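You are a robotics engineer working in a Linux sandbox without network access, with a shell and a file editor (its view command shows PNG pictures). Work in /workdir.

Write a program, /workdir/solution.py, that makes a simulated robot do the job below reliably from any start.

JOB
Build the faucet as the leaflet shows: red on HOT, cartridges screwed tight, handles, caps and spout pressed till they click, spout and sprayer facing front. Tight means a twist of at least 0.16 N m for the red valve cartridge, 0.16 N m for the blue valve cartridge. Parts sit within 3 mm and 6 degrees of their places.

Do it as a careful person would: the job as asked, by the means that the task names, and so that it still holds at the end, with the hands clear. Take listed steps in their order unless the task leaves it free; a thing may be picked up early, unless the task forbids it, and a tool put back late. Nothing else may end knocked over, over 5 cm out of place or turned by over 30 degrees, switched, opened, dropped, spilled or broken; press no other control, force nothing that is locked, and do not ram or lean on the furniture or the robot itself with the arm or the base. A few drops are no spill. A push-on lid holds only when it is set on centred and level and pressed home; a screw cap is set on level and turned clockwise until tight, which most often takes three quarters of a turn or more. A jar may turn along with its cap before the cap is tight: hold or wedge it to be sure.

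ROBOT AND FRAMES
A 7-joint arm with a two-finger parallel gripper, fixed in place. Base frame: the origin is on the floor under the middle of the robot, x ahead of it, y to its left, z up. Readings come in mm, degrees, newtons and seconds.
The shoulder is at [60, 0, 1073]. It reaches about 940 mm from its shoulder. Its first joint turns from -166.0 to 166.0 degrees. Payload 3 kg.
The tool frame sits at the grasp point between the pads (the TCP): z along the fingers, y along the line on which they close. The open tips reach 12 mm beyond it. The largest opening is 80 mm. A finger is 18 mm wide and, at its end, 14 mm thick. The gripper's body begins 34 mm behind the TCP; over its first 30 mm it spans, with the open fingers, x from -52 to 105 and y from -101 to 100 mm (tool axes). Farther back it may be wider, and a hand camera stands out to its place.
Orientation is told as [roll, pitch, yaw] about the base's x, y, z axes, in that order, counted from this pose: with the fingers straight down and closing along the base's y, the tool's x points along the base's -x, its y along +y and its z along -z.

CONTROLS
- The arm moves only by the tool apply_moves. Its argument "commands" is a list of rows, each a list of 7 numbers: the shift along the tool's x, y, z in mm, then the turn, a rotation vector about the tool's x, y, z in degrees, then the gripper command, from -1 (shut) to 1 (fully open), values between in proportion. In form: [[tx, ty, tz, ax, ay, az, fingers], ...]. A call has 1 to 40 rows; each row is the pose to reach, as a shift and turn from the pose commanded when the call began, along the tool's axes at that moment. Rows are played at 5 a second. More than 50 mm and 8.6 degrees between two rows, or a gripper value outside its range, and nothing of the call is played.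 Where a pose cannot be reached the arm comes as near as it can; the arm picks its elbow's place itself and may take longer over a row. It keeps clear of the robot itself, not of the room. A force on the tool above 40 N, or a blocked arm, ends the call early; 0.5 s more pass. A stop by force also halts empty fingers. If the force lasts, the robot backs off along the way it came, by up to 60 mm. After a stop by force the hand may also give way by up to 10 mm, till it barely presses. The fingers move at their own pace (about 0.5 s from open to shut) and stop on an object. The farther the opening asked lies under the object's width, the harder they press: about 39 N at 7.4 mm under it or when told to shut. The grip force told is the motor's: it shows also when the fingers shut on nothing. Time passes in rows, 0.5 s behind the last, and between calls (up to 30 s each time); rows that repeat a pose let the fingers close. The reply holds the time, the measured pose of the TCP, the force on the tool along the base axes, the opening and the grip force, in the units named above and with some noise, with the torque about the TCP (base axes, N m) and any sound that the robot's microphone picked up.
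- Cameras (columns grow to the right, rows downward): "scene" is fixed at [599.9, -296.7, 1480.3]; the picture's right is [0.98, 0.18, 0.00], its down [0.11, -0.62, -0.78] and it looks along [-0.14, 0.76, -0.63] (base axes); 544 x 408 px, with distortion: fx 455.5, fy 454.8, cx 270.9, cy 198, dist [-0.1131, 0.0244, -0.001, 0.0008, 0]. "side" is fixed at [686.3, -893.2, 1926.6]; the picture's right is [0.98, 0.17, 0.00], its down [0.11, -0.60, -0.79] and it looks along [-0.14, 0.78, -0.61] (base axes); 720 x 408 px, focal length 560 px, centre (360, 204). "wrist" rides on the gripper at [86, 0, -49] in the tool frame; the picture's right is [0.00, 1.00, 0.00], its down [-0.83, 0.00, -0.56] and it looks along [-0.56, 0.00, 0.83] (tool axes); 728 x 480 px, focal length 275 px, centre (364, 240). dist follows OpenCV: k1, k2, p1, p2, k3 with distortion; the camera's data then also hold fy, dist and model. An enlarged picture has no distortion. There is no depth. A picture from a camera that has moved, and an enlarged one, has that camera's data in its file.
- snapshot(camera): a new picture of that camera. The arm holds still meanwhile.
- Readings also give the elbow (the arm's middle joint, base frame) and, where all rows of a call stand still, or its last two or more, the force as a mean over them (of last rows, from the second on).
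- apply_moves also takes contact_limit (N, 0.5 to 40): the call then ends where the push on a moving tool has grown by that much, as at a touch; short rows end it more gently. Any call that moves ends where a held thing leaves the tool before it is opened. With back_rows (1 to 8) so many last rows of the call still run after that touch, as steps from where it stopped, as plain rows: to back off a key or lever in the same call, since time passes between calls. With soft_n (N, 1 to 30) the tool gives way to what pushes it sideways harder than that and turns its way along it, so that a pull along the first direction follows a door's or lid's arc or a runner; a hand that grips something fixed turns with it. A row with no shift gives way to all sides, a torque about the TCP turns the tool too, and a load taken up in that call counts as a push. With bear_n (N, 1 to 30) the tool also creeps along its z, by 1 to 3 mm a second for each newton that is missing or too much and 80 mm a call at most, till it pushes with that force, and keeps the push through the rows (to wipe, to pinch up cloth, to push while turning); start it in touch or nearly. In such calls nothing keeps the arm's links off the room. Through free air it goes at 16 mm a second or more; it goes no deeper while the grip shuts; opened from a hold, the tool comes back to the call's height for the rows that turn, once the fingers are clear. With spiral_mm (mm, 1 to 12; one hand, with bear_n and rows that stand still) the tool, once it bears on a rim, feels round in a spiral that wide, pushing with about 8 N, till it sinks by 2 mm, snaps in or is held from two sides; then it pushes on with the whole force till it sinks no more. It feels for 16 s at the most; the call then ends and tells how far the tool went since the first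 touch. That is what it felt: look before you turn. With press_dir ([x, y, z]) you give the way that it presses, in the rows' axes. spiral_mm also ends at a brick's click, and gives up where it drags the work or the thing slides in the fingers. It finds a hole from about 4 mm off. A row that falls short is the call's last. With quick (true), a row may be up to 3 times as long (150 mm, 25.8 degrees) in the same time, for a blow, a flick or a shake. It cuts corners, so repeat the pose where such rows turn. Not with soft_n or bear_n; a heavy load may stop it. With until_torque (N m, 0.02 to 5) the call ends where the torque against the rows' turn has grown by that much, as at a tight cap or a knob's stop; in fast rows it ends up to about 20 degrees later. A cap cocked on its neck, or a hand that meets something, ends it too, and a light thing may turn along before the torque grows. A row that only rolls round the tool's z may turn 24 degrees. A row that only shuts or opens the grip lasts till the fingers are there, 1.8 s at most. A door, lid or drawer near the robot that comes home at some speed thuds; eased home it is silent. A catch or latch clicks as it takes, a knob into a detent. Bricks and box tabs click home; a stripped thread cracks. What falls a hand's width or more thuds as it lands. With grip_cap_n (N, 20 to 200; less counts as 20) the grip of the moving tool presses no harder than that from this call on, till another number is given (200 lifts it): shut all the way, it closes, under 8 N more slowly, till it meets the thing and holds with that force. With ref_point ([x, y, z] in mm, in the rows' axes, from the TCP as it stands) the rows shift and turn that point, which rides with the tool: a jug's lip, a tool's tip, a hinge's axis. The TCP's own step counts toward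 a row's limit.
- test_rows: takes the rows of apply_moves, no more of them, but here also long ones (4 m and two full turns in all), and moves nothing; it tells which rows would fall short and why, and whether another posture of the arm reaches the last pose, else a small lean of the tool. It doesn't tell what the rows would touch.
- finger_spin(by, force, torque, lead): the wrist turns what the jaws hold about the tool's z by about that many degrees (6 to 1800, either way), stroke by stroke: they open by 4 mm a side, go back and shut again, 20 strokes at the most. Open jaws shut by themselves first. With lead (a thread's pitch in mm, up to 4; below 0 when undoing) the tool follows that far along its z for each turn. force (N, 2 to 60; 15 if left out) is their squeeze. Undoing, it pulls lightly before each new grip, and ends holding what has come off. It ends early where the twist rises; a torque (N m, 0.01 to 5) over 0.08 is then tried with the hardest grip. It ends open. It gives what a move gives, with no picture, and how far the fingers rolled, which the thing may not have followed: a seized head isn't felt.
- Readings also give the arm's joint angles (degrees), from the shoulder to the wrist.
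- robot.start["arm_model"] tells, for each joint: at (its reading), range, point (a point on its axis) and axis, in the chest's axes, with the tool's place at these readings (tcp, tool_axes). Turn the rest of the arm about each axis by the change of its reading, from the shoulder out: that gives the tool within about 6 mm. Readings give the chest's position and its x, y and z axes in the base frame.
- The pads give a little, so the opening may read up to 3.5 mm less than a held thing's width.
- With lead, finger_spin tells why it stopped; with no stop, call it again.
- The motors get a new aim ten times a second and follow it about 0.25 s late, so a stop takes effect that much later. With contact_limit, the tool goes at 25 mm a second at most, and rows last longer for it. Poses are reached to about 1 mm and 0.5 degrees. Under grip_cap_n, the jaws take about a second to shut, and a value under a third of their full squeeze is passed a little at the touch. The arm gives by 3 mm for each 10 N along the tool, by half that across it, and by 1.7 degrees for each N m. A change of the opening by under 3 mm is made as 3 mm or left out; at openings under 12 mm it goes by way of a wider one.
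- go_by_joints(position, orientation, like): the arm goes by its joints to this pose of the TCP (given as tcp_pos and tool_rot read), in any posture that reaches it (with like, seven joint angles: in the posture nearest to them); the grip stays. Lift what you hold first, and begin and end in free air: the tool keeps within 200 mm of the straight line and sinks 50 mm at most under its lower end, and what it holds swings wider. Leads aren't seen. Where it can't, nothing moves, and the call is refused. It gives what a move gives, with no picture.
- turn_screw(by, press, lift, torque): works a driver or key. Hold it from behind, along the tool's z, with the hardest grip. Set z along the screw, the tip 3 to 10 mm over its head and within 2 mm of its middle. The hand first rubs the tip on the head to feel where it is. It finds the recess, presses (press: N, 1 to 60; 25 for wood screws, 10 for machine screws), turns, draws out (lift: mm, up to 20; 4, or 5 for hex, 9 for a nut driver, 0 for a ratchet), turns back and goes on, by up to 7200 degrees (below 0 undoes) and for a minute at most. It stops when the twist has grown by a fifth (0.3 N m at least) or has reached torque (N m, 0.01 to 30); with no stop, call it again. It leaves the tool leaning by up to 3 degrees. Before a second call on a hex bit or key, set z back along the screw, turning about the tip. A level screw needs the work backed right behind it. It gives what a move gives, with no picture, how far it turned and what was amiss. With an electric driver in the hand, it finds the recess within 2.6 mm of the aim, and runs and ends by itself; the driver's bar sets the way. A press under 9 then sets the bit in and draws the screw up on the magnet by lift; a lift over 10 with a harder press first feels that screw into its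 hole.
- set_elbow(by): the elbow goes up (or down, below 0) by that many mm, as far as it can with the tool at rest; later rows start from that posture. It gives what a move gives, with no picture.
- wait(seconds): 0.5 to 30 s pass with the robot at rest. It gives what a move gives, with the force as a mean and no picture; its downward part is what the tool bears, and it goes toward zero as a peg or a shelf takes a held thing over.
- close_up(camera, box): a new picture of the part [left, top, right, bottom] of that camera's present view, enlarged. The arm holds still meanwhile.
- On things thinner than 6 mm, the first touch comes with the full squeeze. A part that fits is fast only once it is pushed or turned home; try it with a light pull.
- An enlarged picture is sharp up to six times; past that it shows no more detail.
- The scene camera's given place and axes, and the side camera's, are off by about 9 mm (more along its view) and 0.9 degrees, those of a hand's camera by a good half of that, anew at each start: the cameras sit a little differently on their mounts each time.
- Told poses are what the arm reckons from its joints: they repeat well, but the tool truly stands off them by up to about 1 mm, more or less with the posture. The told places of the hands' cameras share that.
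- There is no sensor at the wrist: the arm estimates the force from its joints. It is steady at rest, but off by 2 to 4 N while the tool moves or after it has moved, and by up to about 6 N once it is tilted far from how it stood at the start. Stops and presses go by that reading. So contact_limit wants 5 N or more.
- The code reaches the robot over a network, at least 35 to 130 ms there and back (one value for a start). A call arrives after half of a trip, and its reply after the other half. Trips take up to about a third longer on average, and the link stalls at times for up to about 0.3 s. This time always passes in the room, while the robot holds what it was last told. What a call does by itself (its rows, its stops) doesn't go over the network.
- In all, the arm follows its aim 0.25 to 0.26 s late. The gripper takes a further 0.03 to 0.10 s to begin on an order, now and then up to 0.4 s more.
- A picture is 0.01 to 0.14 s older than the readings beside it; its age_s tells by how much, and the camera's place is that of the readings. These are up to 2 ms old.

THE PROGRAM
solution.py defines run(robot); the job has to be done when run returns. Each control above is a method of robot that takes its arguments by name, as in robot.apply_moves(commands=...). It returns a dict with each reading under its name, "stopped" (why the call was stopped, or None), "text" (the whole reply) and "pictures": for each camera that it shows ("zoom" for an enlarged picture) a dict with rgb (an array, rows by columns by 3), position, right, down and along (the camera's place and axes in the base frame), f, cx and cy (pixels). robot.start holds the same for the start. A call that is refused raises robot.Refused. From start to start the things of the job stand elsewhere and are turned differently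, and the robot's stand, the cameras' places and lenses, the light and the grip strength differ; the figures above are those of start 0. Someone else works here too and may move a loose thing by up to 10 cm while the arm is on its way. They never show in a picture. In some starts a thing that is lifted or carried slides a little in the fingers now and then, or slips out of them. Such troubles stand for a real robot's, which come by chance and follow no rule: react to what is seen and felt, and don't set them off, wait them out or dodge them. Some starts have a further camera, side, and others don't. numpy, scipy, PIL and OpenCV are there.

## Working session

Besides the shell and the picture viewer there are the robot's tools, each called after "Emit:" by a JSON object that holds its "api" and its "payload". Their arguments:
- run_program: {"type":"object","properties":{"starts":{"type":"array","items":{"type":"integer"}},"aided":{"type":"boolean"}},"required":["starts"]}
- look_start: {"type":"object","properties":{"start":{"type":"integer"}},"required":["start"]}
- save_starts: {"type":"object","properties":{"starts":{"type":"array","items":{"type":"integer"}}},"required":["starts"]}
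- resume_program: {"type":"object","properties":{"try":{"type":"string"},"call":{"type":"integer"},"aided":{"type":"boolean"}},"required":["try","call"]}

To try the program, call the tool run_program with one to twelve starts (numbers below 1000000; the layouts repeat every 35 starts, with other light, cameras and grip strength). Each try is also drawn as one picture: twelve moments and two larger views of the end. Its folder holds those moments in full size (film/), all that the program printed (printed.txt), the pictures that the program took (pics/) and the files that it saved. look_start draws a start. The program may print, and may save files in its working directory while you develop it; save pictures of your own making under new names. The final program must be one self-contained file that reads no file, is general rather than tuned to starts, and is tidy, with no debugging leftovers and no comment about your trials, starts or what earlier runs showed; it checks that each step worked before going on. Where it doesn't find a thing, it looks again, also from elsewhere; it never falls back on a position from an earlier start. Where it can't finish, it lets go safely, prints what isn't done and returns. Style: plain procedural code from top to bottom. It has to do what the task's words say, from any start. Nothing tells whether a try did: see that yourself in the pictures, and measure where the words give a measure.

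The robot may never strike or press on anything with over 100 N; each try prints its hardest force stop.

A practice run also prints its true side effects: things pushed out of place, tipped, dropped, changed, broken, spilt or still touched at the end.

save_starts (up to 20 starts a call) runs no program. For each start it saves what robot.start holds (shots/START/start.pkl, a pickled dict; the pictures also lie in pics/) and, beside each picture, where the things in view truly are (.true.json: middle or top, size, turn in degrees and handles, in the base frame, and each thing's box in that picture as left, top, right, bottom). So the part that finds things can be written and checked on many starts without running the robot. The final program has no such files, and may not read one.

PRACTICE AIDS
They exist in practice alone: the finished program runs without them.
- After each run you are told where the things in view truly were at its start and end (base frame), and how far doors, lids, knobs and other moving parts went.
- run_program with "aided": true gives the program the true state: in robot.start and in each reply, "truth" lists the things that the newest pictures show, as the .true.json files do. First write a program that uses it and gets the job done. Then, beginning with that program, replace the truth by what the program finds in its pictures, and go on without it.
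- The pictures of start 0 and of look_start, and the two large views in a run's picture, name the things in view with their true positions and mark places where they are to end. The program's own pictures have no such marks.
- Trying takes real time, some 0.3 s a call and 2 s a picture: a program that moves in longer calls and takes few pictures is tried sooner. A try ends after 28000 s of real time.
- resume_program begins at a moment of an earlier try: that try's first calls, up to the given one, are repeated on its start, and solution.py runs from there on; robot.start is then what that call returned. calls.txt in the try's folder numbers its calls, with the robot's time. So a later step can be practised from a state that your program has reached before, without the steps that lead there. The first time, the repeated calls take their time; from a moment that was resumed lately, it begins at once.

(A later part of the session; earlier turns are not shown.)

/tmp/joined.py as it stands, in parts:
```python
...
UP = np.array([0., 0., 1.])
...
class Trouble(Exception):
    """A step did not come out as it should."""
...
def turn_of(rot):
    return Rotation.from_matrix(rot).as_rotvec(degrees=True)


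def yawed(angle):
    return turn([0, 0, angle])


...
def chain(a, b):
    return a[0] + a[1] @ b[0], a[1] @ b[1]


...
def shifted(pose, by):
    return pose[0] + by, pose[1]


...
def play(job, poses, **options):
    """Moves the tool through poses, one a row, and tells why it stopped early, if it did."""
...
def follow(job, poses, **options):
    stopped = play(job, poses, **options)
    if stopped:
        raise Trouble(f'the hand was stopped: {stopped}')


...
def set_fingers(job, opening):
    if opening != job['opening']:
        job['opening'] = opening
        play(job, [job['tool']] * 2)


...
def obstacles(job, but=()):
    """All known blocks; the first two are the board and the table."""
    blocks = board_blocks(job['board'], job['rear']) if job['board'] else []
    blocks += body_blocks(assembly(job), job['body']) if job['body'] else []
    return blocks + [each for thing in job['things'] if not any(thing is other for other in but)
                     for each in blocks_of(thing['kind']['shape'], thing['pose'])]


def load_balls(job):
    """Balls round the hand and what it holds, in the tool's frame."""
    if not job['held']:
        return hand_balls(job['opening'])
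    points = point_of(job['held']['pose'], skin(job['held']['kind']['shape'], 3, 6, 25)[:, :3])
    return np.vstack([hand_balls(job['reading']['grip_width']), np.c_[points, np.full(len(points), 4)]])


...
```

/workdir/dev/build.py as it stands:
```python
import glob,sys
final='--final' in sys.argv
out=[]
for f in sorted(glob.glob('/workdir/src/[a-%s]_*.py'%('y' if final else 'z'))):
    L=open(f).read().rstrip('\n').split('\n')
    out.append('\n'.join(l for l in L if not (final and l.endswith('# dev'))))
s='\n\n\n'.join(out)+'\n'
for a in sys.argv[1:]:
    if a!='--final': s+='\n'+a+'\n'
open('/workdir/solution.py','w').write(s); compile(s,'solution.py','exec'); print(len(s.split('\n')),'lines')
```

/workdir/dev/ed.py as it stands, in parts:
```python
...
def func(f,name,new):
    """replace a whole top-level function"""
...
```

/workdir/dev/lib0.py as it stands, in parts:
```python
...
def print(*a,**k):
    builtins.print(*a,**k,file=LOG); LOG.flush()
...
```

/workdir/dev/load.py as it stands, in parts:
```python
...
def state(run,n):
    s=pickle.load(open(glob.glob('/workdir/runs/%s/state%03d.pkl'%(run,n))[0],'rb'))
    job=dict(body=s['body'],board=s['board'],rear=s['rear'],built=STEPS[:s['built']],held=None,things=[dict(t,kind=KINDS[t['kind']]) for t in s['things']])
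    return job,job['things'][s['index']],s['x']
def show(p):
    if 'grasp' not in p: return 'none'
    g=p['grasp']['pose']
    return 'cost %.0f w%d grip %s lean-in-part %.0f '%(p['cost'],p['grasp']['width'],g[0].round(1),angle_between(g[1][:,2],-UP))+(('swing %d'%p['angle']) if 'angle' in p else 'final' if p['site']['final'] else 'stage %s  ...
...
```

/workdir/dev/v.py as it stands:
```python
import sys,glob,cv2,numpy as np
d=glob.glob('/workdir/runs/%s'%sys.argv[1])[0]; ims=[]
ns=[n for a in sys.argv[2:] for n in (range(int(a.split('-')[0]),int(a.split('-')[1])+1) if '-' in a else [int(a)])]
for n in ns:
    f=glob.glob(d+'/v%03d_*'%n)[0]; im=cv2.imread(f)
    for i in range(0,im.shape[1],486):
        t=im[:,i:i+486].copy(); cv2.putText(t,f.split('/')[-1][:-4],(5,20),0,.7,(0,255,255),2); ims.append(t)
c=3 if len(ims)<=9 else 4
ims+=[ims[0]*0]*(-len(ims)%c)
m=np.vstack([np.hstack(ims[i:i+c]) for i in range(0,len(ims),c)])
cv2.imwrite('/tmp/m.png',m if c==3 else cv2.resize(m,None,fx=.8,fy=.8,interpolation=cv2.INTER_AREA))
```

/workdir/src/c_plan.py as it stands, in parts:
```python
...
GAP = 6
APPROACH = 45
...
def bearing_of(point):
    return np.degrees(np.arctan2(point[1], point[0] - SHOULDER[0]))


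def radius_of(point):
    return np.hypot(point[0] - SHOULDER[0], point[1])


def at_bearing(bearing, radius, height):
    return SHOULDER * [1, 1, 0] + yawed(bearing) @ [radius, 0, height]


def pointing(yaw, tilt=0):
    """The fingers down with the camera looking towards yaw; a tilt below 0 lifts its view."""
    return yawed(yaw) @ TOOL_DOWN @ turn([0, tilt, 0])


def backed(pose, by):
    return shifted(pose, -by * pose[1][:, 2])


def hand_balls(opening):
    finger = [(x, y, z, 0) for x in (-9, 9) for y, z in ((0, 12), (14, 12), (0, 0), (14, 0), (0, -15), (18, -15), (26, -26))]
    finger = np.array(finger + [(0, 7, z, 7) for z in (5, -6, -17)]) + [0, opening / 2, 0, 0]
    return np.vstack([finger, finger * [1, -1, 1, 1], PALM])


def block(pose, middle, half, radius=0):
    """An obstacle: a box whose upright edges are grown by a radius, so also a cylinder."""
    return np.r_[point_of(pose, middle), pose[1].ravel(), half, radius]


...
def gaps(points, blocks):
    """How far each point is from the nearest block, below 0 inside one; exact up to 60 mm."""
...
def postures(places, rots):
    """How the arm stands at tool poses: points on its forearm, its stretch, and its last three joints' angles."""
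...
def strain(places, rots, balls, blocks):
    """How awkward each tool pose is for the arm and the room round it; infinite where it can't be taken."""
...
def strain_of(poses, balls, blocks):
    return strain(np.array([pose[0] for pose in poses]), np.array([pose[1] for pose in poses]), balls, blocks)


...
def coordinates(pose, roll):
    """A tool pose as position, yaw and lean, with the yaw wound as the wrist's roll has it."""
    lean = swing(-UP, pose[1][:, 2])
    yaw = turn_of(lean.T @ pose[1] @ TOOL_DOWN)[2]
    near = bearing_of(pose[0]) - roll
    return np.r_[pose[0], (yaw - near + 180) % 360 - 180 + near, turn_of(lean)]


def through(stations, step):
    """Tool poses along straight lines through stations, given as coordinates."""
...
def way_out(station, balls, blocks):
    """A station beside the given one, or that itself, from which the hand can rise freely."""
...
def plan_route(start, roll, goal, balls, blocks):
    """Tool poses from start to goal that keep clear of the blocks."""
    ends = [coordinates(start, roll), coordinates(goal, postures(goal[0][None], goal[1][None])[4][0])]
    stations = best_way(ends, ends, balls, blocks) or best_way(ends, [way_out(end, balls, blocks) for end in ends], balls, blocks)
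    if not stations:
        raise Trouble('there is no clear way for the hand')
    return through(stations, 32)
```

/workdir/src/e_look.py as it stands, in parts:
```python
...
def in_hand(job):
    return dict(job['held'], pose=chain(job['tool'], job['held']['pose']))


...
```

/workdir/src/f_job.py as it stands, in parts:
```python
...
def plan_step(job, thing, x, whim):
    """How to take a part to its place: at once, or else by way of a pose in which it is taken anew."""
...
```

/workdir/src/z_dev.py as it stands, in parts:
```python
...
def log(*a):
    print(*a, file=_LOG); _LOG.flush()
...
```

```bash
cd /workdir && cat > /tmp/t1.py <<'E'
import sys; sys.path.insert(0,'dev')
from load import *
import time
job,thing,x=state('024_start31',21)
plan=plan_step(job,thing,x,0); print(show(plan))
goal=backed(chain(thing['pose'],plan['grasp']['pose']),APPROACH)
print(goal[0].round(),goal[1].round(2), postures(goal[0][None],goal[1][None])[1:])
start=(np.array([125.0, 753.2, 992.5]), pointing(bearing_of([125,753])-89))
balls=hand_balls(55); blocks=obstacles(job)
print('start',strain_of([start],balls,blocks),'goal',strain_of([goal],balls,blocks))
ends=[coordinates(start,89),coordinates(goal,postures(goal[0][None],goal[1][None])[4][0])]
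print(np.round(ends))
for e in ends:
    print('way out',way_out(e,balls,blocks).round())
    for side in [e]+[e+np.r_[yawed(a)@[l,0,15],0,0,0,0] for l in (35,70,110) for a in range(0,360,45)]:
        top = np.r_[at_bearing(bearing_of(side), min(radius_of(side), 680), side[2] + 210), side[3:]]
        c=strain_of(through([e, side, np.r_[side[:2], side[2] + 60, side[3:]], top], 12), balls, blocks)
        print((side-e)[:3].round(), ''.join('x' if np.isinf(v) else '.' if v<20 else 'o' for v in c))
for t in job['things']: print(t['kind']['name'],t['pose'][0].round(),turn_of(t['pose'][1]).round())
print(job['board'],job['rear'])
E
python3 /tmp/t1.py; python3 dev/v.py 024_start31 21-29
```

```text
cost 77 w43 grip [ 0.   3.1 26.4] lean-in-part 23 final
[101. 754. 819.] [[ 0.92 -0.08  0.38]
 [-0.08 -1.   -0.03]
 [ 0.38  0.   -0.92]] (array([677.4182613]), array([25.82013786]), array([60.8848051]), array([-70.11142674]))
start [0.] goal [13.04145466]
[[125. 753. 992.  -4.   0.  -0.   0.]
 [101. 754. 819. 175.  -2. -22.   0.]]
way out [ 125.  718. 1008.   -4.    0.   -0.    0.]
[0. 0. 0.] ....................
[35.  0. 15.] ........................
[25. 25. 15.] .....xxxxxx..............
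[ 0. 35. 15.] ...xxxxxxxxxx............
[-25.  25.  15.] .......xxx..............
[-35.   0.  15.] .......................
[-25. -25.  15.] .......................
[ -0. -35.  15.] ......................
[ 25. -25.  15.] .......................
[70.  0. 15.] ..........................
[49. 49. 15.] ...xxxxxxxxxxxxxxxx.........
[ 0. 70. 15.] ..xxxxxxxxxxxxxxxxxxx........
[-49.  49.  15.] ...oxxxxxxxxxxxxxx..........
[-70.   0.  15.] .........................
[-49. -49.  15.] ........................
[ -0. -70.  15.] ........................
[ 49. -49.  15.] ........................
[110.   0.  15.] ..............x...............
[78. 78. 15.] ...xxxxxxxxxxxxxxxxxxxxxxxx.......
[  0. 110.  15.] ...xxxxxxxxxxxxxxxxxxxxxxxxxx......
[-78.  78.  15.] ....xxxxxxxxxxxxxxxxxxxxxo.......
[-110.    0.   15.] .......xxxxxxxxxxxoo.........
[-78. -78.  15.] ............................
[  -0. -110.   15.] ............................
[ 78. -78.  15.] ............................
way out [101. 754. 819. 175.  -2. -22.   0.]
[0. 0. 0.] .xxxxo.............
[35.  0. 15.] .oxxxxxxxxxxxx..........
[25. 25. 15.] ..oxxxxoo................
[ 0. 35. 15.] .xxxxxxxxxxo.............
[-25.  25.  15.] oxxxxxxxxxxxxo..........
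[-35.   0.  15.] .oxxxxxxxxxxo..........
[-25. -25.  15.] .xxxxxx................
[ -0. -35.  15.] .xxxxxxx..............
[ 25. -25.  15.] .oxxxxxxxox............
[70.  0. 15.] .oxxxxxxxxxxxxxxoxo.......
[49. 49. 15.] ..oxxxxxxxxxxo..xx..........
[ 0. 70. 15.] oxxxxxxxxxxxxxxxxo...........
[-49.  49.  15.] oxxxxxxxxxxxxxxxxxxxxo......
[-70.   0.  15.] oxxxxxxxxxxxxxxxxxxo.....
[-49. -49.  15.] .xxxxo..................
[ -0. -70.  15.] .xxxxxxo................
[ 49. -49.  15.] .oxxxxxxxxxxxoxxx.......
[110.   0.  15.] .oxxxxxxxxxxxxxxxxxxxxx.......
[78. 78. 15.] ..oxxxxxxxxxxxxxxxxoxxxxx.........
[  0. 110.  15.] oxxxxxxxxxxxxxxxxxxxxxxxxo.........
[-78.  78.  15.] oxxxxxxxxxxxxxxxxxxxxxxxxxxxxx...
[-110.    0.   15.] .xxxxxxxxxxxxxxxxxxxxxxxxxxxxx
[-78. -78.  15.] .xxxxx......................
[  -0. -110.   15.] .xxxxxo.....................
[ 78. -78.  15.] .oxxxxxxxxxxxxxxxxxx........
spout [233. 777. 749.] [  1.  -2. -47.]
sprayer [691. 263. 750.] [  1.  -1. -51.]
red handle [175. 532. 749.] [  3.   3. -47.]
blue handle [474. 197. 753.] [ -2.   2. -47.]
blue cap [403. 297. 753.] [  1.   8. -47.]
red cap [240. 471. 752.] [ -7.  -3. -47.]
valve cover [696. 158. 749.] [  1.  -5. -47.]
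spout collar [567. 265. 751.] [ -4.   4. -47.]
valve cover [122. 752. 751.] [-0.  0. 85.]
(array([384.23949944, 448.4014563 , 750.92871403]), array([[ 0.68294295,  0.73047171,  0.        ],
       [-0.73047171,  0.68294295, -0.        ],
       [-0.        ,  0.        ,  1.        ]])) 192
```

View /workdir/runs/024_start31/film.png

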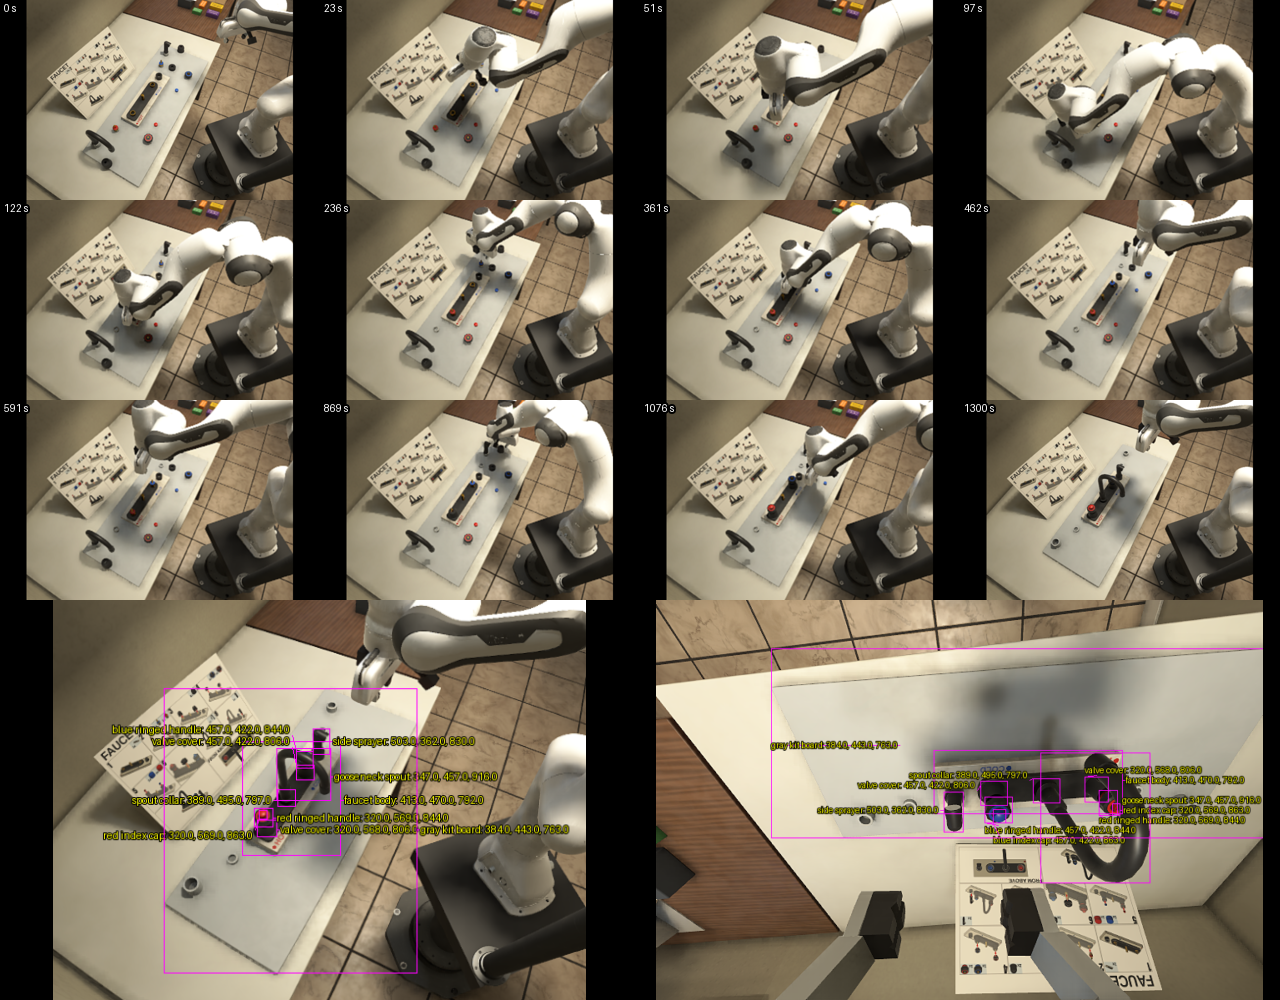

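```bash
cd /workdir && cat > /tmp/e.py <<'E'
import sys; sys.path.insert(0,'dev')
from ed import *
func('src/c_plan.py','stop_costs','''def roofed(places, rots, balls, blocks):
    """At which tool poses something overhangs the hand, so that it can't rise straight up."""
    posts = [block((each[:3], np.eye(3)), (0, 0, -60), (0, 0, 60), each[15]) for each in blocks
             if not each[12:14].any() and each[2] > places[:, 2].min(initial=np.inf)]
    return (gaps(places[:, None] + balls[:, :3] @ rots.transpose(0, 2, 1), posts) < balls[:, 3] + 1).any(1)


def stop_costs(width, places, rots, rise, blocks):
    """The cost of tool poses at which a part is taken or left, with the ways back along the tool and up."""
    lean = np.degrees(np.arccos(np.clip(-rots[:, 2, 2], -1, 1)))
    cost = np.where(lean < 78, 0.25 * lean + 0.004 * lean ** 2 + 0.02 * abs(postures(places, rots)[4]), np.inf)
    balls = hand_balls(width + 2 * GAP)
    for back, up, weight in ((0, 0, 1), (APPROACH, 0, 0.3), (0, rise, 0.3), (APPROACH / 2, 0, 0.01), (0, rise / 2, 0.01)):
        left = np.isfinite(cost)
        stops = places[left] - back * rots[left, :, 2] + up * UP, rots[left]
        cost[left] += weight * strain(*stops, balls, blocks) + (80 * roofed(*stops, balls, blocks) if weight == 0.3 else 0)
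    return cost
''')
E
python3 /tmp/e.py; cat dev/ed.py; cat > /tmp/t1.py <<'E'
import sys; sys.path.insert(0,'dev')
from load import *
import time
for run,n in [('024_start31',21),('023_start31',21),('023_start33',21),('024_start33',21),('023_start41',21),('021_start6',21)]:
  try: job,thing,x=state(run,n)
  except IndexError: print(run,sorted(glob.glob('runs/%s/state*'%run))[:4]); continue
  t=time.time(); plan=plan_step(job,thing,x,0); print(run,thing['kind']['name'],show(plan),round(time.time()-t,1))
  if 'grasp' not in plan: continue
  goal=backed(chain(thing['pose'],plan['grasp']['pose']),APPROACH)
  start=(np.array([300.0, 400, 1050]), pointing(bearing_of([300,400])))
  try: print(len(plan_route(start,0,goal,hand_balls(55),obstacles(job))))
  except Trouble as e: print(e)
E
python3 /tmp/t1.py; head -20 runs/024_start29/calls.txt; tail -5 runs/024_start29/calls.txt
```

```text
def sub(f,a,b):
    f='/workdir/src/'+f+'.py'; s=open(f).read(); assert s.count(a)==1,(f,a[:60],s.count(a)); open(f,'w').write(s.replace(a,b))
def func(f,name,new):
    """replace a whole top-level function"""
    import re
    f='/workdir/src/'+f+'.py'; s=open(f).read()
    m=re.search(r'^def %s\(.*?(?=^\S|\Z)'%name,s,re.S|re.M); assert m,(f,name)
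    m=re.search(r'^def %s\([^\n]*\n(?:(?:[ \t][^\n]*)?\n|[ \t][^\n]*\Z)*'%name,s,re.M)
    new=new.strip('\n'); s=s[:m.start()]+(new+'\n\n\n' if new else '')+s[m.end():]
    open(f,'w').write(s.rstrip('\n')+'\n')
024_start31 valve cover cost 77 w43 grip [ 0.   3.1 26.4] lean-in-part 23 final 0.8
there is no clear way for the hand
023_start31 valve cover cost 77 w43 grip [ 0.   3.1 26.4] lean-in-part 23 final 0.5
there is no clear way for the hand
023_start33 valve cover cost 57 w43 grip [-0.5  2.  26.7] lean-in-part 15 final 1.1
31
024_start33 valve cover cost 57 w43 grip [-0.6  1.  21.8] lean-in-part 23 final 1.1
30
023_start41 valve cover none 3.6
021_start6 []
1 0.8 s apply_moves
2 2.6 s apply_moves
3 2.7 s snapshot
4 5.1 s apply_moves
5 5.2 s snapshot
6 7.4 s apply_moves
7 7.5 s snapshot
8 9.9 s apply_moves
9 14.1 s apply_moves
10 16.2 s apply_moves
11 16.3 s close_up
12 18.1 s apply_moves
13 21.5 s apply_moves
14 23.5 s apply_moves
15 23.6 s close_up
16 25.5 s apply_moves
17 28.5 s apply_moves
18 29.9 s apply_moves
19 30.0 s close_up
20 31.6 s apply_moves
414 808.6 s apply_moves
415 808.7 s close_up
416 809.8 s apply_moves
417 816.1 s apply_moves
418 817.6 s apply_movesTraceback (most recent call last):
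  File "/tmp/e.py", line 3, in <module>
    func('src/c_plan.py','stop_costs','''def roofed(places, rots, balls, blocks):
    ~~~~^^^^^^^^^^^^^^^^^^^^^^^^^^^^^^^^^^^^^^^^^^^^^^^^^^^^^^^^^^^^^^^^^^^^^^^^^
        """At which tool poses something overhangs the hand, so that it can't rise straight up."""
        ^^^^^^^^^^^^^^^^^^^^^^^^^^^^^^^^^^^^^^^^^^^^^^^^^^^^^^^^^^^^^^^^^^^^^^^^^^^^^^^^^^^^^^^^^^
    ...<14 lines>...
        return cost
        ^^^^^^^^^^^
    ''')
    ^^^^
  File "/workdir/dev/ed.py", line 6, in func
    f='/workdir/src/'+f+'.py'; s=open(f).read()
                                 ~~~~^^^
FileNotFoundError: [Errno 2] No such file or directory: '/workdir/src/src/c_plan.py.py'
```

```bash
cd /workdir && sed -i "s#'src/c_plan.py'#'c_plan'#" /tmp/e.py && python3 /tmp/e.py && python3 /tmp/t1.py; ls runs | grep -E "start(6|41)$"
```

```text
024_start31 valve cover cost 196 w43 grip [-3.2  5.5 23.9] lean-in-part 53 final 16.0
37
023_start31 valve cover cost 98 w43 grip [-3.2  5.5 23.9] lean-in-part 53 final 0.5
37
023_start33 valve cover cost 57 w43 grip [-1.1  1.8 24.1] lean-in-part 23 final 1.2
30
024_start33 valve cover cost 57 w43 grip [-0.6  1.  21.8] lean-in-part 23 final 1.2
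30
023_start41 valve cover none 4.1
021_start6 []
014_start6
017_start6
021_start6
023_start41
```

```bash
cd /workdir && cat > dev/inject.py <<'E'
import random as _r
_RNG = _r.Random(); _DROPS = {}
def _drop(job):
    log('TROUBLE injected drop', job['held']['kind']['name'], in_hand(job)['pose'][0].round())
    name = job['held']['kind']['name']; job['held'] = None; w = job['opening']
    set_fingers(job, min(80, job['reading']['grip_width'] + 8)); play(job, [job['tool']] * 4); job['opening'] = 0
    raise Trouble('injected: ' + name)
def _due(job):
    key = len(job['built'])
    if key not in _DROPS:
        _DROPS[key] = _RNG.random() < (P_ROUND if job['held']['kind']['round'] else 1) and _RNG.choice(['lift', 'carry', 'carry'])
    return _DROPS[key]
_go = go
def go(job, pose, step=15, **options):
    if job['held'] and step == 8 and _due(job) == 'lift' and pose[0][2] > job['tool'][0][2] + 40:
        _DROPS[len(job['built'])] = False
        _go(job, shifted(job['tool'], _RNG.uniform(15, 50) * UP), 8); _drop(job)
    return _go(job, pose, step, **options)
_travel = travel
def travel(job, goal):
    if job['held'] and _due(job):
        _DROPS[len(job['built'])] = False
        poses = plan_route(job['tool'], job['reading']['joint angles'][6], goal, load_balls(job), obstacles(job))
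        follow(job, poses[:max(1, int(len(poses) * _RNG.random()))]); _drop(job)
    return _travel(job, goal)
_log_things = log_things
def log_things(job):
    _log_things(job)
    built = [k['name'] for k, _ in job['built']]
    for t in job['robot'].snapshot(camera='scene').get('truth', []):
        log('  truth', {k: v for k, v in t.items() if k not in ('box', 'handles')})
P_ROUND = 0.15
E
python3 dev/build.py "$(cat dev/inject.py)"
```

```text
1763 lines
```

Emit:
{"api": "run_program", "payload": {"starts": [0,1,2,3,4,5,7,8,9,10,11,12], "aided": true}}

```text
start 0: the program ran to its end; ended at 3606 s after 1270 calls; force stops 0; side effects: wj tap spout on the floor; picture: runs/025_start0/film.png
truly, at the start (base frame, mm): faucet body middle [549.0, 473.0, 792.0], turned -46.0 degrees; valve cover middle [240.0, 472.0, 764.0], turned 133.0 degrees; valve cover middle [477.0, 382.0, 770.0], turned -149.0 degrees; spout collar middle [243.0, 610.0, 761.0], turned 36.0 degrees; side sprayer middle [822.0, 264.0, 808.0], turned -46.0 degrees; red valve cartridge middle [412.0, 674.0, 778.0], turned -46.0 degrees; red ringed handle middle [303.0, 549.0, 771.0], turned -46.0 degrees; red index cap middle [383.0, 455.0, 759.0], turned 20.0 degrees; blue valve cartridge middle [744.0, 327.0, 778.0], turned -46.0 degrees; blue ringed handle middle [614.0, 224.0, 771.0], turned -46.0 degrees; blue index cap middle [554.0, 258.0, 759.0], turned -126.0 degrees; gooseneck spout middle [320.0, 739.0, 860.0], turned -46.0 degrees; gray kit board middle [520.0, 445.0, 763.0], turned -46.0 degrees
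truly, at the end (base frame, mm): faucet body middle [548.0, 473.0, 792.0], turned -46.0 degrees; valve cover middle [594.0, 426.0, 806.0], turned 78.0 degrees; valve cover middle [455.0, 570.0, 806.0], turned -124.0 degrees; spout collar middle [524.0, 497.0, 797.0], turned 61.0 degrees; side sprayer middle [822.0, 264.0, 808.0], turned -46.0 degrees; red valve cartridge middle [455.0, 570.0, 815.0], turned -89.0 degrees; red ringed handle middle [455.0, 570.0, 845.0], turned -56.0 degrees; red index cap middle [455.0, 570.0, 863.0], turned 20.0 degrees; blue valve cartridge middle [594.0, 426.0, 815.0], turned -61.0 degrees; blue ringed handle middle [594.0, 426.0, 844.0], turned -31.0 degrees; blue index cap middle [594.0, 426.0, 863.0], turned -118.0 degrees; gooseneck spout middle [76.0, 259.0, 41.0], turned -117.0 degrees
Stopped: the spout is not to be seen. Not done: spout, sprayer

start 1: the program ran to its end; ended at 1171 s after 608 calls; force stops 0; side effects: none; picture: runs/025_start1/film.png
truly, at the start (base frame, mm): faucet body middle [453.0, -356.0, 792.0], turned -137.0 degrees; valve cover middle [356.0, -201.0, 770.0], turned 132.0 degrees; valve cover middle [109.0, -451.0, 770.0], turned 11.0 degrees; spout collar middle [648.0, -314.0, 761.0], turned -156.0 degrees; side sprayer middle [240.0, -626.0, 808.0], turned -137.0 degrees; red valve cartridge middle [631.0, -222.0, 767.0], turned -166.0 degrees; red ringed handle middle [532.0, -111.0, 771.0], turned -137.0 degrees; red index cap middle [455.0, -183.0, 759.0], turned -137.0 degrees; blue valve cartridge middle [305.0, -549.0, 778.0], turned -137.0 degrees; blue ringed handle middle [203.0, -418.0, 771.0], turned -137.0 degrees; blue index cap middle [274.0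, -370.0, 759.0], turned -13.0 degrees; gooseneck spout middle [722.0, -130.0, 860.0], turned -137.0 degrees; gray kit board middle [426.0, -327.0, 763.0], turned -137.0 degrees; faucet leaflet middle [586.0, -639.0, 873.0], turned -130.0 degrees
truly, at the end (base frame, mm): faucet body middle [453.0, -356.0, 792.0], turned -137.0 degrees; valve cover middle [551.0, -264.0, 806.0], turned 138.0 degrees; valve cover middle [405.0, -400.0, 806.0], turned 27.0 degrees; spout collar middle [478.0, -332.0, 797.0], turned -76.0 degrees; side sprayer middle [345.0, -446.0, 830.0], turned -137.0 degrees; red valve cartridge middle [551.0, -264.0, 815.0], turned 101.0 degrees; red ringed handle middle [551.0, -264.0, 844.0], turned -21.0 degrees; red index cap middle [551.0, -264.0, 863.0], turned -144.0 degrees; blue valve cartridge middle [405.0, -400.0, 815.0], turned -62.0 degrees; blue ringed handle middle [405.0, -400.0, 844.0], turned -117.0 degrees; blue index cap middle [405.0, -400.0, 863.0], turned -35.0 degrees; gooseneck spout middle [439.0, -291.0, 916.0], turned -137.0 degrees; gray kit board middle [426.0, -327.0, 763.0], turned -137.0 degrees

start 2: the program ran to its end; ended at 1445 s after 679 calls; force stops 0; side effects: none; picture: runs/025_start2/film.png
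truly, at the start (base frame, mm): faucet body middle [394.0, 472.0, 792.0], turned -46.0 degrees; valve cover middle [299.0, 769.0, 765.0], turned 6.0 degrees; valve cover middle [490.0, 513.0, 770.0], turned 155.0 degrees; spout collar middle [414.0, 622.0, 761.0], turned -9.0 degrees; side sprayer middle [669.0, 265.0, 808.0], turned -46.0 degrees; red valve cartridge middle [255.0, 671.0, 778.0], turned -46.0 degrees; red ringed handle middle [148.0, 545.0, 771.0], turned -46.0 degrees; red index cap middle [199.0, 496.0, 759.0], turned -41.0 degrees; blue valve cartridge middle [591.0, 328.0, 778.0], turned -46.0 degrees; blue ringed handle middle [462.0, 223.0, 771.0], turned -46.0 degrees; blue index cap middle [389.0, 298.0, 759.0], turned -46.0 degrees; gooseneck spout middle [163.0, 736.0, 860.0], turned -46.0 degrees
truly, at the end (base frame, mm): faucet body middle [394.0, 471.0, 792.0], turned -45.0 degrees; valve cover middle [441.0, 425.0, 806.0], turned 65.0 degrees; valve cover middle [299.0, 567.0, 806.0], turned -170.0 degrees; spout collar middle [370.0, 496.0, 797.0], turned 27.0 degrees; side sprayer middle [669.0, 265.0, 808.0], turned -46.0 degrees; red valve cartridge middle [299.0, 568.0, 815.0], turned -79.0 degrees; red ringed handle middle [299.0, 568.0, 844.0], turned -60.0 degrees; red index cap middle [299.0, 568.0, 863.0], turned -47.0 degrees; blue valve cartridge middle [440.0, 425.0, 815.0], turned 25.0 degrees; blue ringed handle middle [440.0, 425.0, 844.0], turned -26.0 degrees; blue index cap middle [440.0, 425.0, 863.0], turned -40.0 degrees; gooseneck spout middle [-75.0, 822.0, 753.0], turned 68.0 degrees
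Stopped: the hand has no way to move the spout. Not done: spout, sprayer

start 3: the program ran to its end; ended at 3513 s after 1208 calls; force stops 0; side effects: wj tap spout on the floor; picture: runs/025_start3/film.png
truly, at the start (base frame, mm): faucet body middle [446.0, 626.0, 792.0], turned -44.0 degrees; valve cover middle [58.0, 728.0, 770.0], turned -67.0 degrees; valve cover middle [461.0, 231.0, 770.0], turned -83.0 degrees; spout collar middle [106.0, 537.0, 759.0], turned 84.0 degrees; side sprayer middle [689.0, 361.0, 808.0], turned -42.0 degrees; red valve cartridge middle [252.0, 743.0, 778.0], turned -42.0 degrees; red ringed handle middle [152.0, 611.0, 771.0], turned -42.0 degrees; red index cap middle [177.0, 565.0, 759.0], turned -63.0 degrees; blue valve cartridge middle [607.0, 419.0, 778.0], turned -42.0 degrees; blue ringed handle middle [484.0, 307.0, 771.0], turned -42.0 degrees; blue index cap middle [407.0, 378.0, 759.0], turned -42.0 degrees; gooseneck spout middle [157.0, 802.0, 860.0], turned -43.0 degrees
truly, at the end (base frame, mm): faucet body middle [446.0, 626.0, 792.0], turned -44.0 degrees; valve cover middle [349.0, 720.0, 806.0], turned -57.0 degrees; valve cover middle [493.0, 581.0, 806.0], turned -31.0 degrees; spout collar middle [421.0, 650.0, 797.0], turned -41.0 degrees; side sprayer middle [689.0, 361.0, 808.0], turned -42.0 degrees; red valve cartridge middle [348.0, 719.0, 815.0], turned -93.0 degrees; red ringed handle middle [348.0, 719.0, 844.0], turned -57.0 degrees; red index cap middle [348.0, 719.0, 863.0], turned -71.0 degrees; blue valve cartridge middle [493.0, 581.0, 815.0], turned 22.0 degrees; blue ringed handle middle [493.0, 581.0, 845.0], turned -28.0 degrees; blue index cap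 middle [493.0, 581.0, 863.0], turned -37.0 degrees; gooseneck spout middle [-279.0, 143.0, 13.0], turned 51.0 degrees
Stopped: the spout is not to be seen. Not done: spout, sprayer

start 4: the program ran to its end; ended at 3527 s after 1189 calls; force stops 0; side effects: wj tap spout on the floor; picture: runs/025_start4/film.png
truly, at the start (base frame, mm): faucet body middle [670.0, 60.0, 792.0], turned -90.0 degrees; valve cover middle [553.0, 388.0, 770.0], turned -176.0 degrees; valve cover middle [770.0, -46.0, 770.0], turned 65.0 degrees; spout collar middle [530.0, 22.0, 761.0], turned 93.0 degrees; side sprayer middle [721.0, -280.0, 808.0], turned -90.0 degrees; red valve cartridge middle [711.0, 300.0, 778.0], turned -90.0 degrees; red ringed handle middle [543.0, 305.0, 771.0], turned 81.0 degrees; red index cap middle [531.0, 199.0, 759.0], turned 65.0 degrees; blue valve cartridge middle [709.0, -180.0, 778.0], turned -90.0 degrees; blue ringed handle middle [545.0, -164.0, 771.0], turned -90.0 degrees; blue index cap middle [545.0, -59.0, 759.0], turned -90.0 degrees; gooseneck spout middle [691.0, 411.0, 860.0], turned -91.0 degrees; gray kit board middle [630.0, 61.0, 763.0], turned -90.0 degrees
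truly, at the end (base frame, mm): faucet body middle [670.0, 60.0, 792.0], turned -90.0 degrees; valve cover middle [670.0, 196.0, 806.0], turned 50.0 degrees; valve cover middle [670.0, -5.0, 806.0], turned 81.0 degrees; spout collar middle [670.0, 95.0, 797.0], turned 139.0 degrees; side sprayer middle [721.0, -280.0, 808.0], turned -90.0 degrees; red valve cartridge middle [671.0, 195.0, 815.0], turned -141.0 degrees; red ringed handle middle [671.0, 195.0, 844.0], turned 66.0 degrees; red index cap middle [671.0, 195.0, 863.0], turned 59.0 degrees; blue valve cartridge middle [670.0, -5.0, 815.0], turned -45.0 degrees; blue ringed handle middle [670.0, -5.0, 844.0], turned -70.0 degrees; blue index cap middle [670.0, -5.0, 863.0], turned -84.0 degrees; gooseneck spout middle [-193.0, 369.0, 13.0], turned 3.0 degrees; gray kit board middle [630.0, 61.0, 763.0], turned -90.0 degrees
Stopped: the spout is not to be seen. Not done: spout, sprayer

start 5: the program ran to its end; ended at 3615 s after 1323 calls; force stops 0; side effects: wj tap spout is still touched; picture: runs/025_start5/film.png
truly, at the start (base frame, mm): faucet body middle [575.0, 48.0, 792.0], turned -90.0 degrees; valve cover middle [597.0, 462.0, 770.0], turned -161.0 degrees; valve cover middle [413.0, -264.0, 770.0], turned 132.0 degrees; spout collar middle [382.0, 248.0, 761.0], turned -60.0 degrees; side sprayer middle [629.0, -292.0, 808.0], turned -90.0 degrees; red valve cartridge middle [614.0, 288.0, 778.0], turned -90.0 degrees; red ringed handle middle [449.0, 272.0, 771.0], turned -90.0 degrees; red index cap middle [448.0, 198.0, 759.0], turned 106.0 degrees; blue valve cartridge middle [616.0, -192.0, 778.0], turned -90.0 degrees; blue ringed handle middle [451.0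, -178.0, 771.0], turned -90.0 degrees; blue index cap middle [451.0, -73.0, 759.0], turned -90.0 degrees; gooseneck spout middle [592.0, 398.0, 860.0], turned -90.0 degrees; gray kit board middle [535.0, 48.0, 763.0], turned -90.0 degrees
truly, at the end (base frame, mm): faucet body middle [574.0, 48.0, 792.0], turned -90.0 degrees; valve cover middle [573.0, 183.0, 806.0], turned -153.0 degrees; valve cover middle [575.0, -17.0, 806.0], turned 152.0 degrees; spout collar middle [574.0, 82.0, 797.0], turned -151.0 degrees; side sprayer middle [629.0, -292.0, 808.0], turned -90.0 degrees; red valve cartridge middle [573.0, 183.0, 815.0], turned -146.0 degrees; red ringed handle middle [573.0, 183.0, 844.0], turned -105.0 degrees; red index cap middle [573.0, 183.0, 863.0], turned 100.0 degrees; blue valve cartridge middle [575.0, -17.0, 815.0], turned -29.0 degrees; blue ringed handle middle [575.0, -17.0, 844.0], turned -65.0 degrees; blue index cap middle [575.0, -17.0, 863.0], turned -79.0 degrees; gooseneck spout middle [131.0, 99.0, 105.0], turned 33.0 degrees; gray kit board middle [535.0, 48.0, 763.0], turned -90.0 degrees
Stopped: the spout is not to be seen. Not done: spout, sprayer

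start 7: the program ran to its end; ended at 1716 s after 820 calls; force stops 0; side effects: none; picture: runs/025_start7/film.png
truly, at the start (base frame, mm): faucet body middle [521.0, 623.0, 792.0], turned 131.0 degrees; valve cover middle [254.0, 493.0, 770.0], turned -94.0 degrees; valve cover middle [343.0, 377.0, 765.0], turned -105.0 degrees; spout collar middle [427.0, 348.0, 761.0], turned 8.0 degrees; side sprayer middle [747.0, 372.0, 808.0], turned -43.0 degrees; red valve cartridge middle [317.0, 762.0, 778.0], turned -43.0 degrees; red ringed handle middle [214.0, 632.0, 771.0], turned -43.0 degrees; red index cap middle [291.0, 559.0, 759.0], turned -43.0 degrees; blue valve cartridge middle [654.0, 460.0, 766.0], turned 139.0 degrees; blue ringed handle middle [538.0, 337.0, 771.0], turned 30.0 degrees; blue index cap middle [481.0, 385.0, 759.0], turned 166.0 degrees; gooseneck spout middle [222.0, 823.0, 860.0], turned -44.0 degrees; gray kit board middle [436.0, 539.0, 763.0], turned -43.0 degrees
truly, at the end (base frame, mm): faucet body middle [521.0, 622.0, 792.0], turned 131.0 degrees; valve cover middle [609.0, 521.0, 806.0], turned 156.0 degrees; valve cover middle [479.0, 671.0, 806.0], turned -100.0 degrees; spout collar middle [544.0, 595.0, 797.0], turned 134.0 degrees; side sprayer middle [568.0, 444.0, 767.0], turned -161.0 degrees; red valve cartridge middle [609.0, 520.0, 815.0], turned -102.0 degrees; red ringed handle middle [609.0, 520.0, 844.0], turned -80.0 degrees; red index cap middle [609.0, 520.0, 863.0], turned -70.0 degrees; blue valve cartridge middle [478.0, 671.0, 815.0], turned 114.0 degrees; blue ringed handle middle [478.0, 671.0, 844.0], turned -19.0 degrees; blue index cap middle [478.0, 671.0, 863.0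], turned 89.0 degrees; gooseneck spout middle [586.0, 633.0, 916.0], turned 131.0 degrees
Stopped: the hand has no way to move the sprayer. Not done: sprayer

start 8: the program ran to its end; ended at 2052 s after 951 calls; force stops 0; side effects: none; picture: runs/025_start8/film.png
truly, at the start (base frame, mm): faucet body middle [719.0, -91.0, 792.0], turned -88.0 degrees; valve cover middle [720.0, 380.0, 766.0], turned 166.0 degrees; valve cover middle [630.0, -380.0, 770.0], turned -114.0 degrees; spout collar middle [503.0, -160.0, 761.0], turned 175.0 degrees; side sprayer middle [734.0, -394.0, 808.0], turned -91.0 degrees; red valve cartridge middle [729.0, 186.0, 778.0], turned -91.0 degrees; red ringed handle middle [564.0, 173.0, 771.0], turned -91.0 degrees; red index cap middle [573.0, 110.0, 759.0], turned -141.0 degrees; blue valve cartridge middle [743.0, -321.0, 765.0], turned -89.0 degrees; blue ringed handle middle [559.0, -277.0, 771.0], turned -91.0 degrees; blue index cap middle [563.0, -188.0, 759.0], turned -55.0 degrees; gooseneck spout middle [709.0, 297.0, 860.0], turned -91.0 degrees; gray kit board middle [646.0, -53.0, 763.0], turned -91.0 degrees
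truly, at the end (base frame, mm): faucet body middle [718.0, -91.0, 792.0], turned -88.0 degrees; valve cover middle [714.0, 44.0, 806.0], turned -84.0 degrees; valve cover middle [721.0, -157.0, 806.0], turned -165.0 degrees; spout collar middle [716.0, -57.0, 797.0], turned 152.0 degrees; side sprayer middle [675.0, 106.0, 767.0], turned -97.0 degrees; red valve cartridge middle [713.0, 43.0, 815.0], turned 170.0 degrees; red ringed handle middle [713.0, 43.0, 844.0], turned -106.0 degrees; red index cap middle [713.0, 43.0, 863.0], turned -152.0 degrees; blue valve cartridge middle [721.0, -156.0, 815.0], turned 26.0 degrees; blue ringed handle middle [721.0, -156.0, 844.0], turned -88.0 degrees; blue index cap middle [721.0, -156.0, 863.0], turned -44.0 degrees; gooseneck spout middle [660.0, -59.0, 916.0], turned -88.0 degrees; gray kit board middle [646.0, -53.0, 763.0], turned -91.0 degrees
Stopped: the hand has no way to move the sprayer. Not done: sprayer

start 9: the program ran to its end; ended at 3180 s after 1469 calls; force stops 0; side effects: wj tap sprayer on the floor; picture: runs/025_start9/film.png
truly, at the start (base frame, mm): faucet body middle [614.0, -439.0, 792.0], turned 33.0 degrees; valve cover middle [721.0, -93.0, 770.0], turned -165.0 degrees; valve cover middle [338.0, -433.0, 770.0], turned -103.0 degrees; spout collar middle [360.0, -603.0, 761.0], turned -171.0 degrees; side sprayer middle [424.0, -700.0, 808.0], turned -133.0 degrees; red valve cartridge middle [807.0, -265.0, 778.0], turned -133.0 degrees; red ringed handle middle [676.0, -164.0, 771.0], turned -133.0 degrees; red index cap middle [634.0, -224.0, 759.0], turned 85.0 degrees; blue valve cartridge middle [483.0, -618.0, 778.0], turned -133.0 degrees; blue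 ringed handle middle [371.0, -496.0, 771.0], turned -133.0 degrees; blue index cap middle [442.0, -418.0, 759.0], turned -133.0 degrees; gooseneck spout middle [867.0, -169.0, 860.0], turned -133.0 degrees; gray kit board middle [586.0, -387.0, 763.0], turned -133.0 degrees
truly, at the end (base frame, mm): faucet body middle [613.0, -438.0, 792.0], turned 33.0 degrees; valve cover middle [668.0, -404.0, 806.0], turned 173.0 degrees; valve cover middle [499.0, -511.0, 806.0], turned -78.0 degrees; spout collar middle [583.0, -457.0, 797.0], turned -117.0 degrees; side sprayer middle [218.0, -466.0, 15.0], turned -87.0 degrees; red valve cartridge middle [500.0, -511.0, 815.0], turned 169.0 degrees; red ringed handle middle [500.0, -511.0, 844.0], turned -168.0 degrees; red index cap middle [500.0, -511.0, 863.0], turned 54.0 degrees; blue valve cartridge middle [668.0, -403.0, 815.0], turned -169.0 degrees; blue ringed handle middle [668.0, -403.0, 844.0], turned -108.0 degrees; blue index cap middle [668.0, -403.0, 863.0], turned -117.0 degrees; gooseneck spout middle [615.0, -505.0, 916.0], turned 33.0 degrees
Stopped: the sprayer is not to be seen. Not done: sprayer

start 10: the program ran to its end; ended at 1502 s after 760 calls; force stops 0; side effects: none; picture: runs/025_start10/film.png
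truly, at the start (base frame, mm): faucet body middle [550.0, 568.0, 792.0], turned 136.0 degrees; valve cover middle [333.0, 707.0, 770.0], turned 118.0 degrees; valve cover middle [785.0, 283.0, 770.0], turned 91.0 degrees; spout collar middle [466.0, 330.0, 756.0], turned -62.0 degrees; side sprayer middle [786.0, 383.0, 808.0], turned 98.0 degrees; red valve cartridge middle [370.0, 779.0, 778.0], turned -44.0 degrees; red ringed handle middle [261.0, 628.0, 771.0], turned -6.0 degrees; red index cap middle [343.0, 577.0, 759.0], turned -44.0 degrees; blue valve cartridge middle [717.0, 447.0, 778.0], turned -44.0 degrees; blue ringed handle middle [592.0, 339.0, 771.0], turned -44.0 degrees; blue index cap middle [516.0, 411.0, 759.0], turned -44.0 degrees; gooseneck spout middle [276.0, 841.0, 860.0], turned -44.0 degrees; gray kit board middle [488.0, 556.0, 763.0], turned -44.0 degrees
truly, at the end (base frame, mm): faucet body middle [549.0, 567.0, 792.0], turned 136.0 degrees; valve cover middle [502.0, 613.0, 806.0], turned 178.0 degrees; valve cover middle [647.0, 475.0, 806.0], turned 7.0 degrees; spout collar middle [574.0, 543.0, 797.0], turned -78.0 degrees; side sprayer middle [453.0, 670.0, 830.0], turned 137.0 degrees; red valve cartridge middle [647.0, 474.0, 815.0], turned -11.0 degrees; red ringed handle middle [647.0, 474.0, 844.0], turned -41.0 degrees; red index cap middle [647.0, 474.0, 863.0], turned -70.0 degrees; blue valve cartridge middle [502.0, 612.0, 815.0], turned 67.0 degrees; blue ringed handle middle [502.0, 612.0, 844.0], turned -169.0 degrees; blue index cap middle [502.0, 612.0, 863.0], turned -40.0 degrees; gooseneck spout middle [614.0, 584.0, 916.0], turned 136.0 degrees

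start 11: the program ran to its end; ended at 3522 s after 1228 calls; force stops 0; side effects: wj tap spout on the floor; picture: runs/025_start11/film.png
truly, at the start (base frame, mm): faucet body middle [672.0, 50.0, 792.0], turned -89.0 degrees; valve cover middle [479.0, 176.0, 770.0], turned -37.0 degrees; valve cover middle [803.0, -218.0, 770.0], turned 173.0 degrees; spout collar middle [479.0, 27.0, 761.0], turned 94.0 degrees; side sprayer middle [732.0, -288.0, 808.0], turned -89.0 degrees; red valve cartridge middle [687.0, 297.0, 767.0], turned 157.0 degrees; red ringed handle middle [555.0, 272.0, 771.0], turned -155.0 degrees; red index cap middle [559.0, 169.0, 759.0], turned -143.0 degrees; blue valve cartridge middle [718.0, -189.0, 778.0], turned -89.0 degrees; blue ringed handle middle [553.0, -178.0, 771.0], turned -89.0 degrees; blue index cap middle [550.0, -73.0, 759.0], turned -89.0 degrees; gooseneck spout middle [683.0, 401.0, 860.0], turned -89.0 degrees; gray kit board middle [632.0, 49.0, 763.0], turned -89.0 degrees
truly, at the end (base frame, mm): faucet body middle [672.0, 50.0, 792.0], turned -89.0 degrees; valve cover middle [669.0, 185.0, 806.0], turned -42.0 degrees; valve cover middle [674.0, -15.0, 806.0], turned 133.0 degrees; spout collar middle [671.0, 85.0, 797.0], turned 123.0 degrees; side sprayer middle [733.0, -288.0, 808.0], turned -89.0 degrees; red valve cartridge middle [669.0, 185.0, 815.0], turned -172.0 degrees; red ringed handle middle [669.0, 185.0, 844.0], turned -165.0 degrees; red index cap middle [669.0, 185.0, 863.0], turned -145.0 degrees; blue valve cartridge middle [673.0, -15.0, 815.0], turned 1.0 degrees; blue ringed handle middle [673.0, -15.0, 844.0], turned -69.0 degrees; blue index cap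 middle [673.0, -15.0, 863.0], turned -83.0 degrees; gooseneck spout middle [186.0, 244.0, 32.0], turned 46.0 degrees; gray kit board middle [632.0, 49.0, 763.0], turned -89.0 degrees
Stopped: the spout is not to be seen. Not done: spout, sprayer

start 12: the program ran to its end; ended at 1013 s after 510 calls; force stops 0; side effects: none; picture: runs/025_start12/film.png
truly, at the start (base frame, mm): faucet body middle [351.0, 512.0, 792.0], turned -45.0 degrees; valve cover middle [232.0, 456.0, 770.0], turned -52.0 degrees; valve cover middle [268.0, 401.0, 770.0], turned -51.0 degrees; spout collar middle [56.0, 525.0, 761.0], turned -15.0 degrees; side sprayer middle [630.0, 311.0, 808.0], turned -45.0 degrees; red valve cartridge middle [208.0, 709.0, 778.0], turned -45.0 degrees; red ringed handle middle [122.0, 583.0, 771.0], turned -173.0 degrees; red index cap middle [178.0, 508.0, 759.0], turned -45.0 degrees; blue valve cartridge middle [550.0, 372.0, 778.0], turned -45.0 degrees; blue ringed handle middle [424.0, 265.0, 771.0], turned -45.0 degrees; blue index cap middle [365.0, 319.0, 759.0], turned -62.0 degrees; gooseneck spout middle [115.0, 772.0, 860.0], turned -45.0 degrees; gray kit board middle [323.0, 484.0, 763.0], turned -45.0 degrees
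truly, at the end (base frame, mm): faucet body middle [351.0, 511.0, 792.0], turned -45.0 degrees; valve cover middle [254.0, 606.0, 806.0], turned -67.0 degrees; valve cover middle [397.0, 465.0, 806.0], turned -31.0 degrees; spout collar middle [326.0, 536.0, 797.0], turned 75.0 degrees; side sprayer middle [445.0, 408.0, 830.0], turned -45.0 degrees; red valve cartridge middle [255.0, 606.0, 815.0], turned -80.0 degrees; red ringed handle middle [255.0, 606.0, 844.0], turned -122.0 degrees; red index cap middle [255.0, 606.0, 863.0], turned -49.0 degrees; blue valve cartridge middle [397.0, 466.0, 815.0], turned 20.0 degrees; blue ringed handle middle [397.0, 466.0, 844.0], turned -24.0 degrees; blue index cap middle [397.0, 466.0, 863.0], turned -53.0 degrees; gooseneck spout middle [286.0, 496.0, 916.0], turned -45.0 degrees; gray kit board middle [323.0, 484.0, 763.0], turned -45.0 degrees
```

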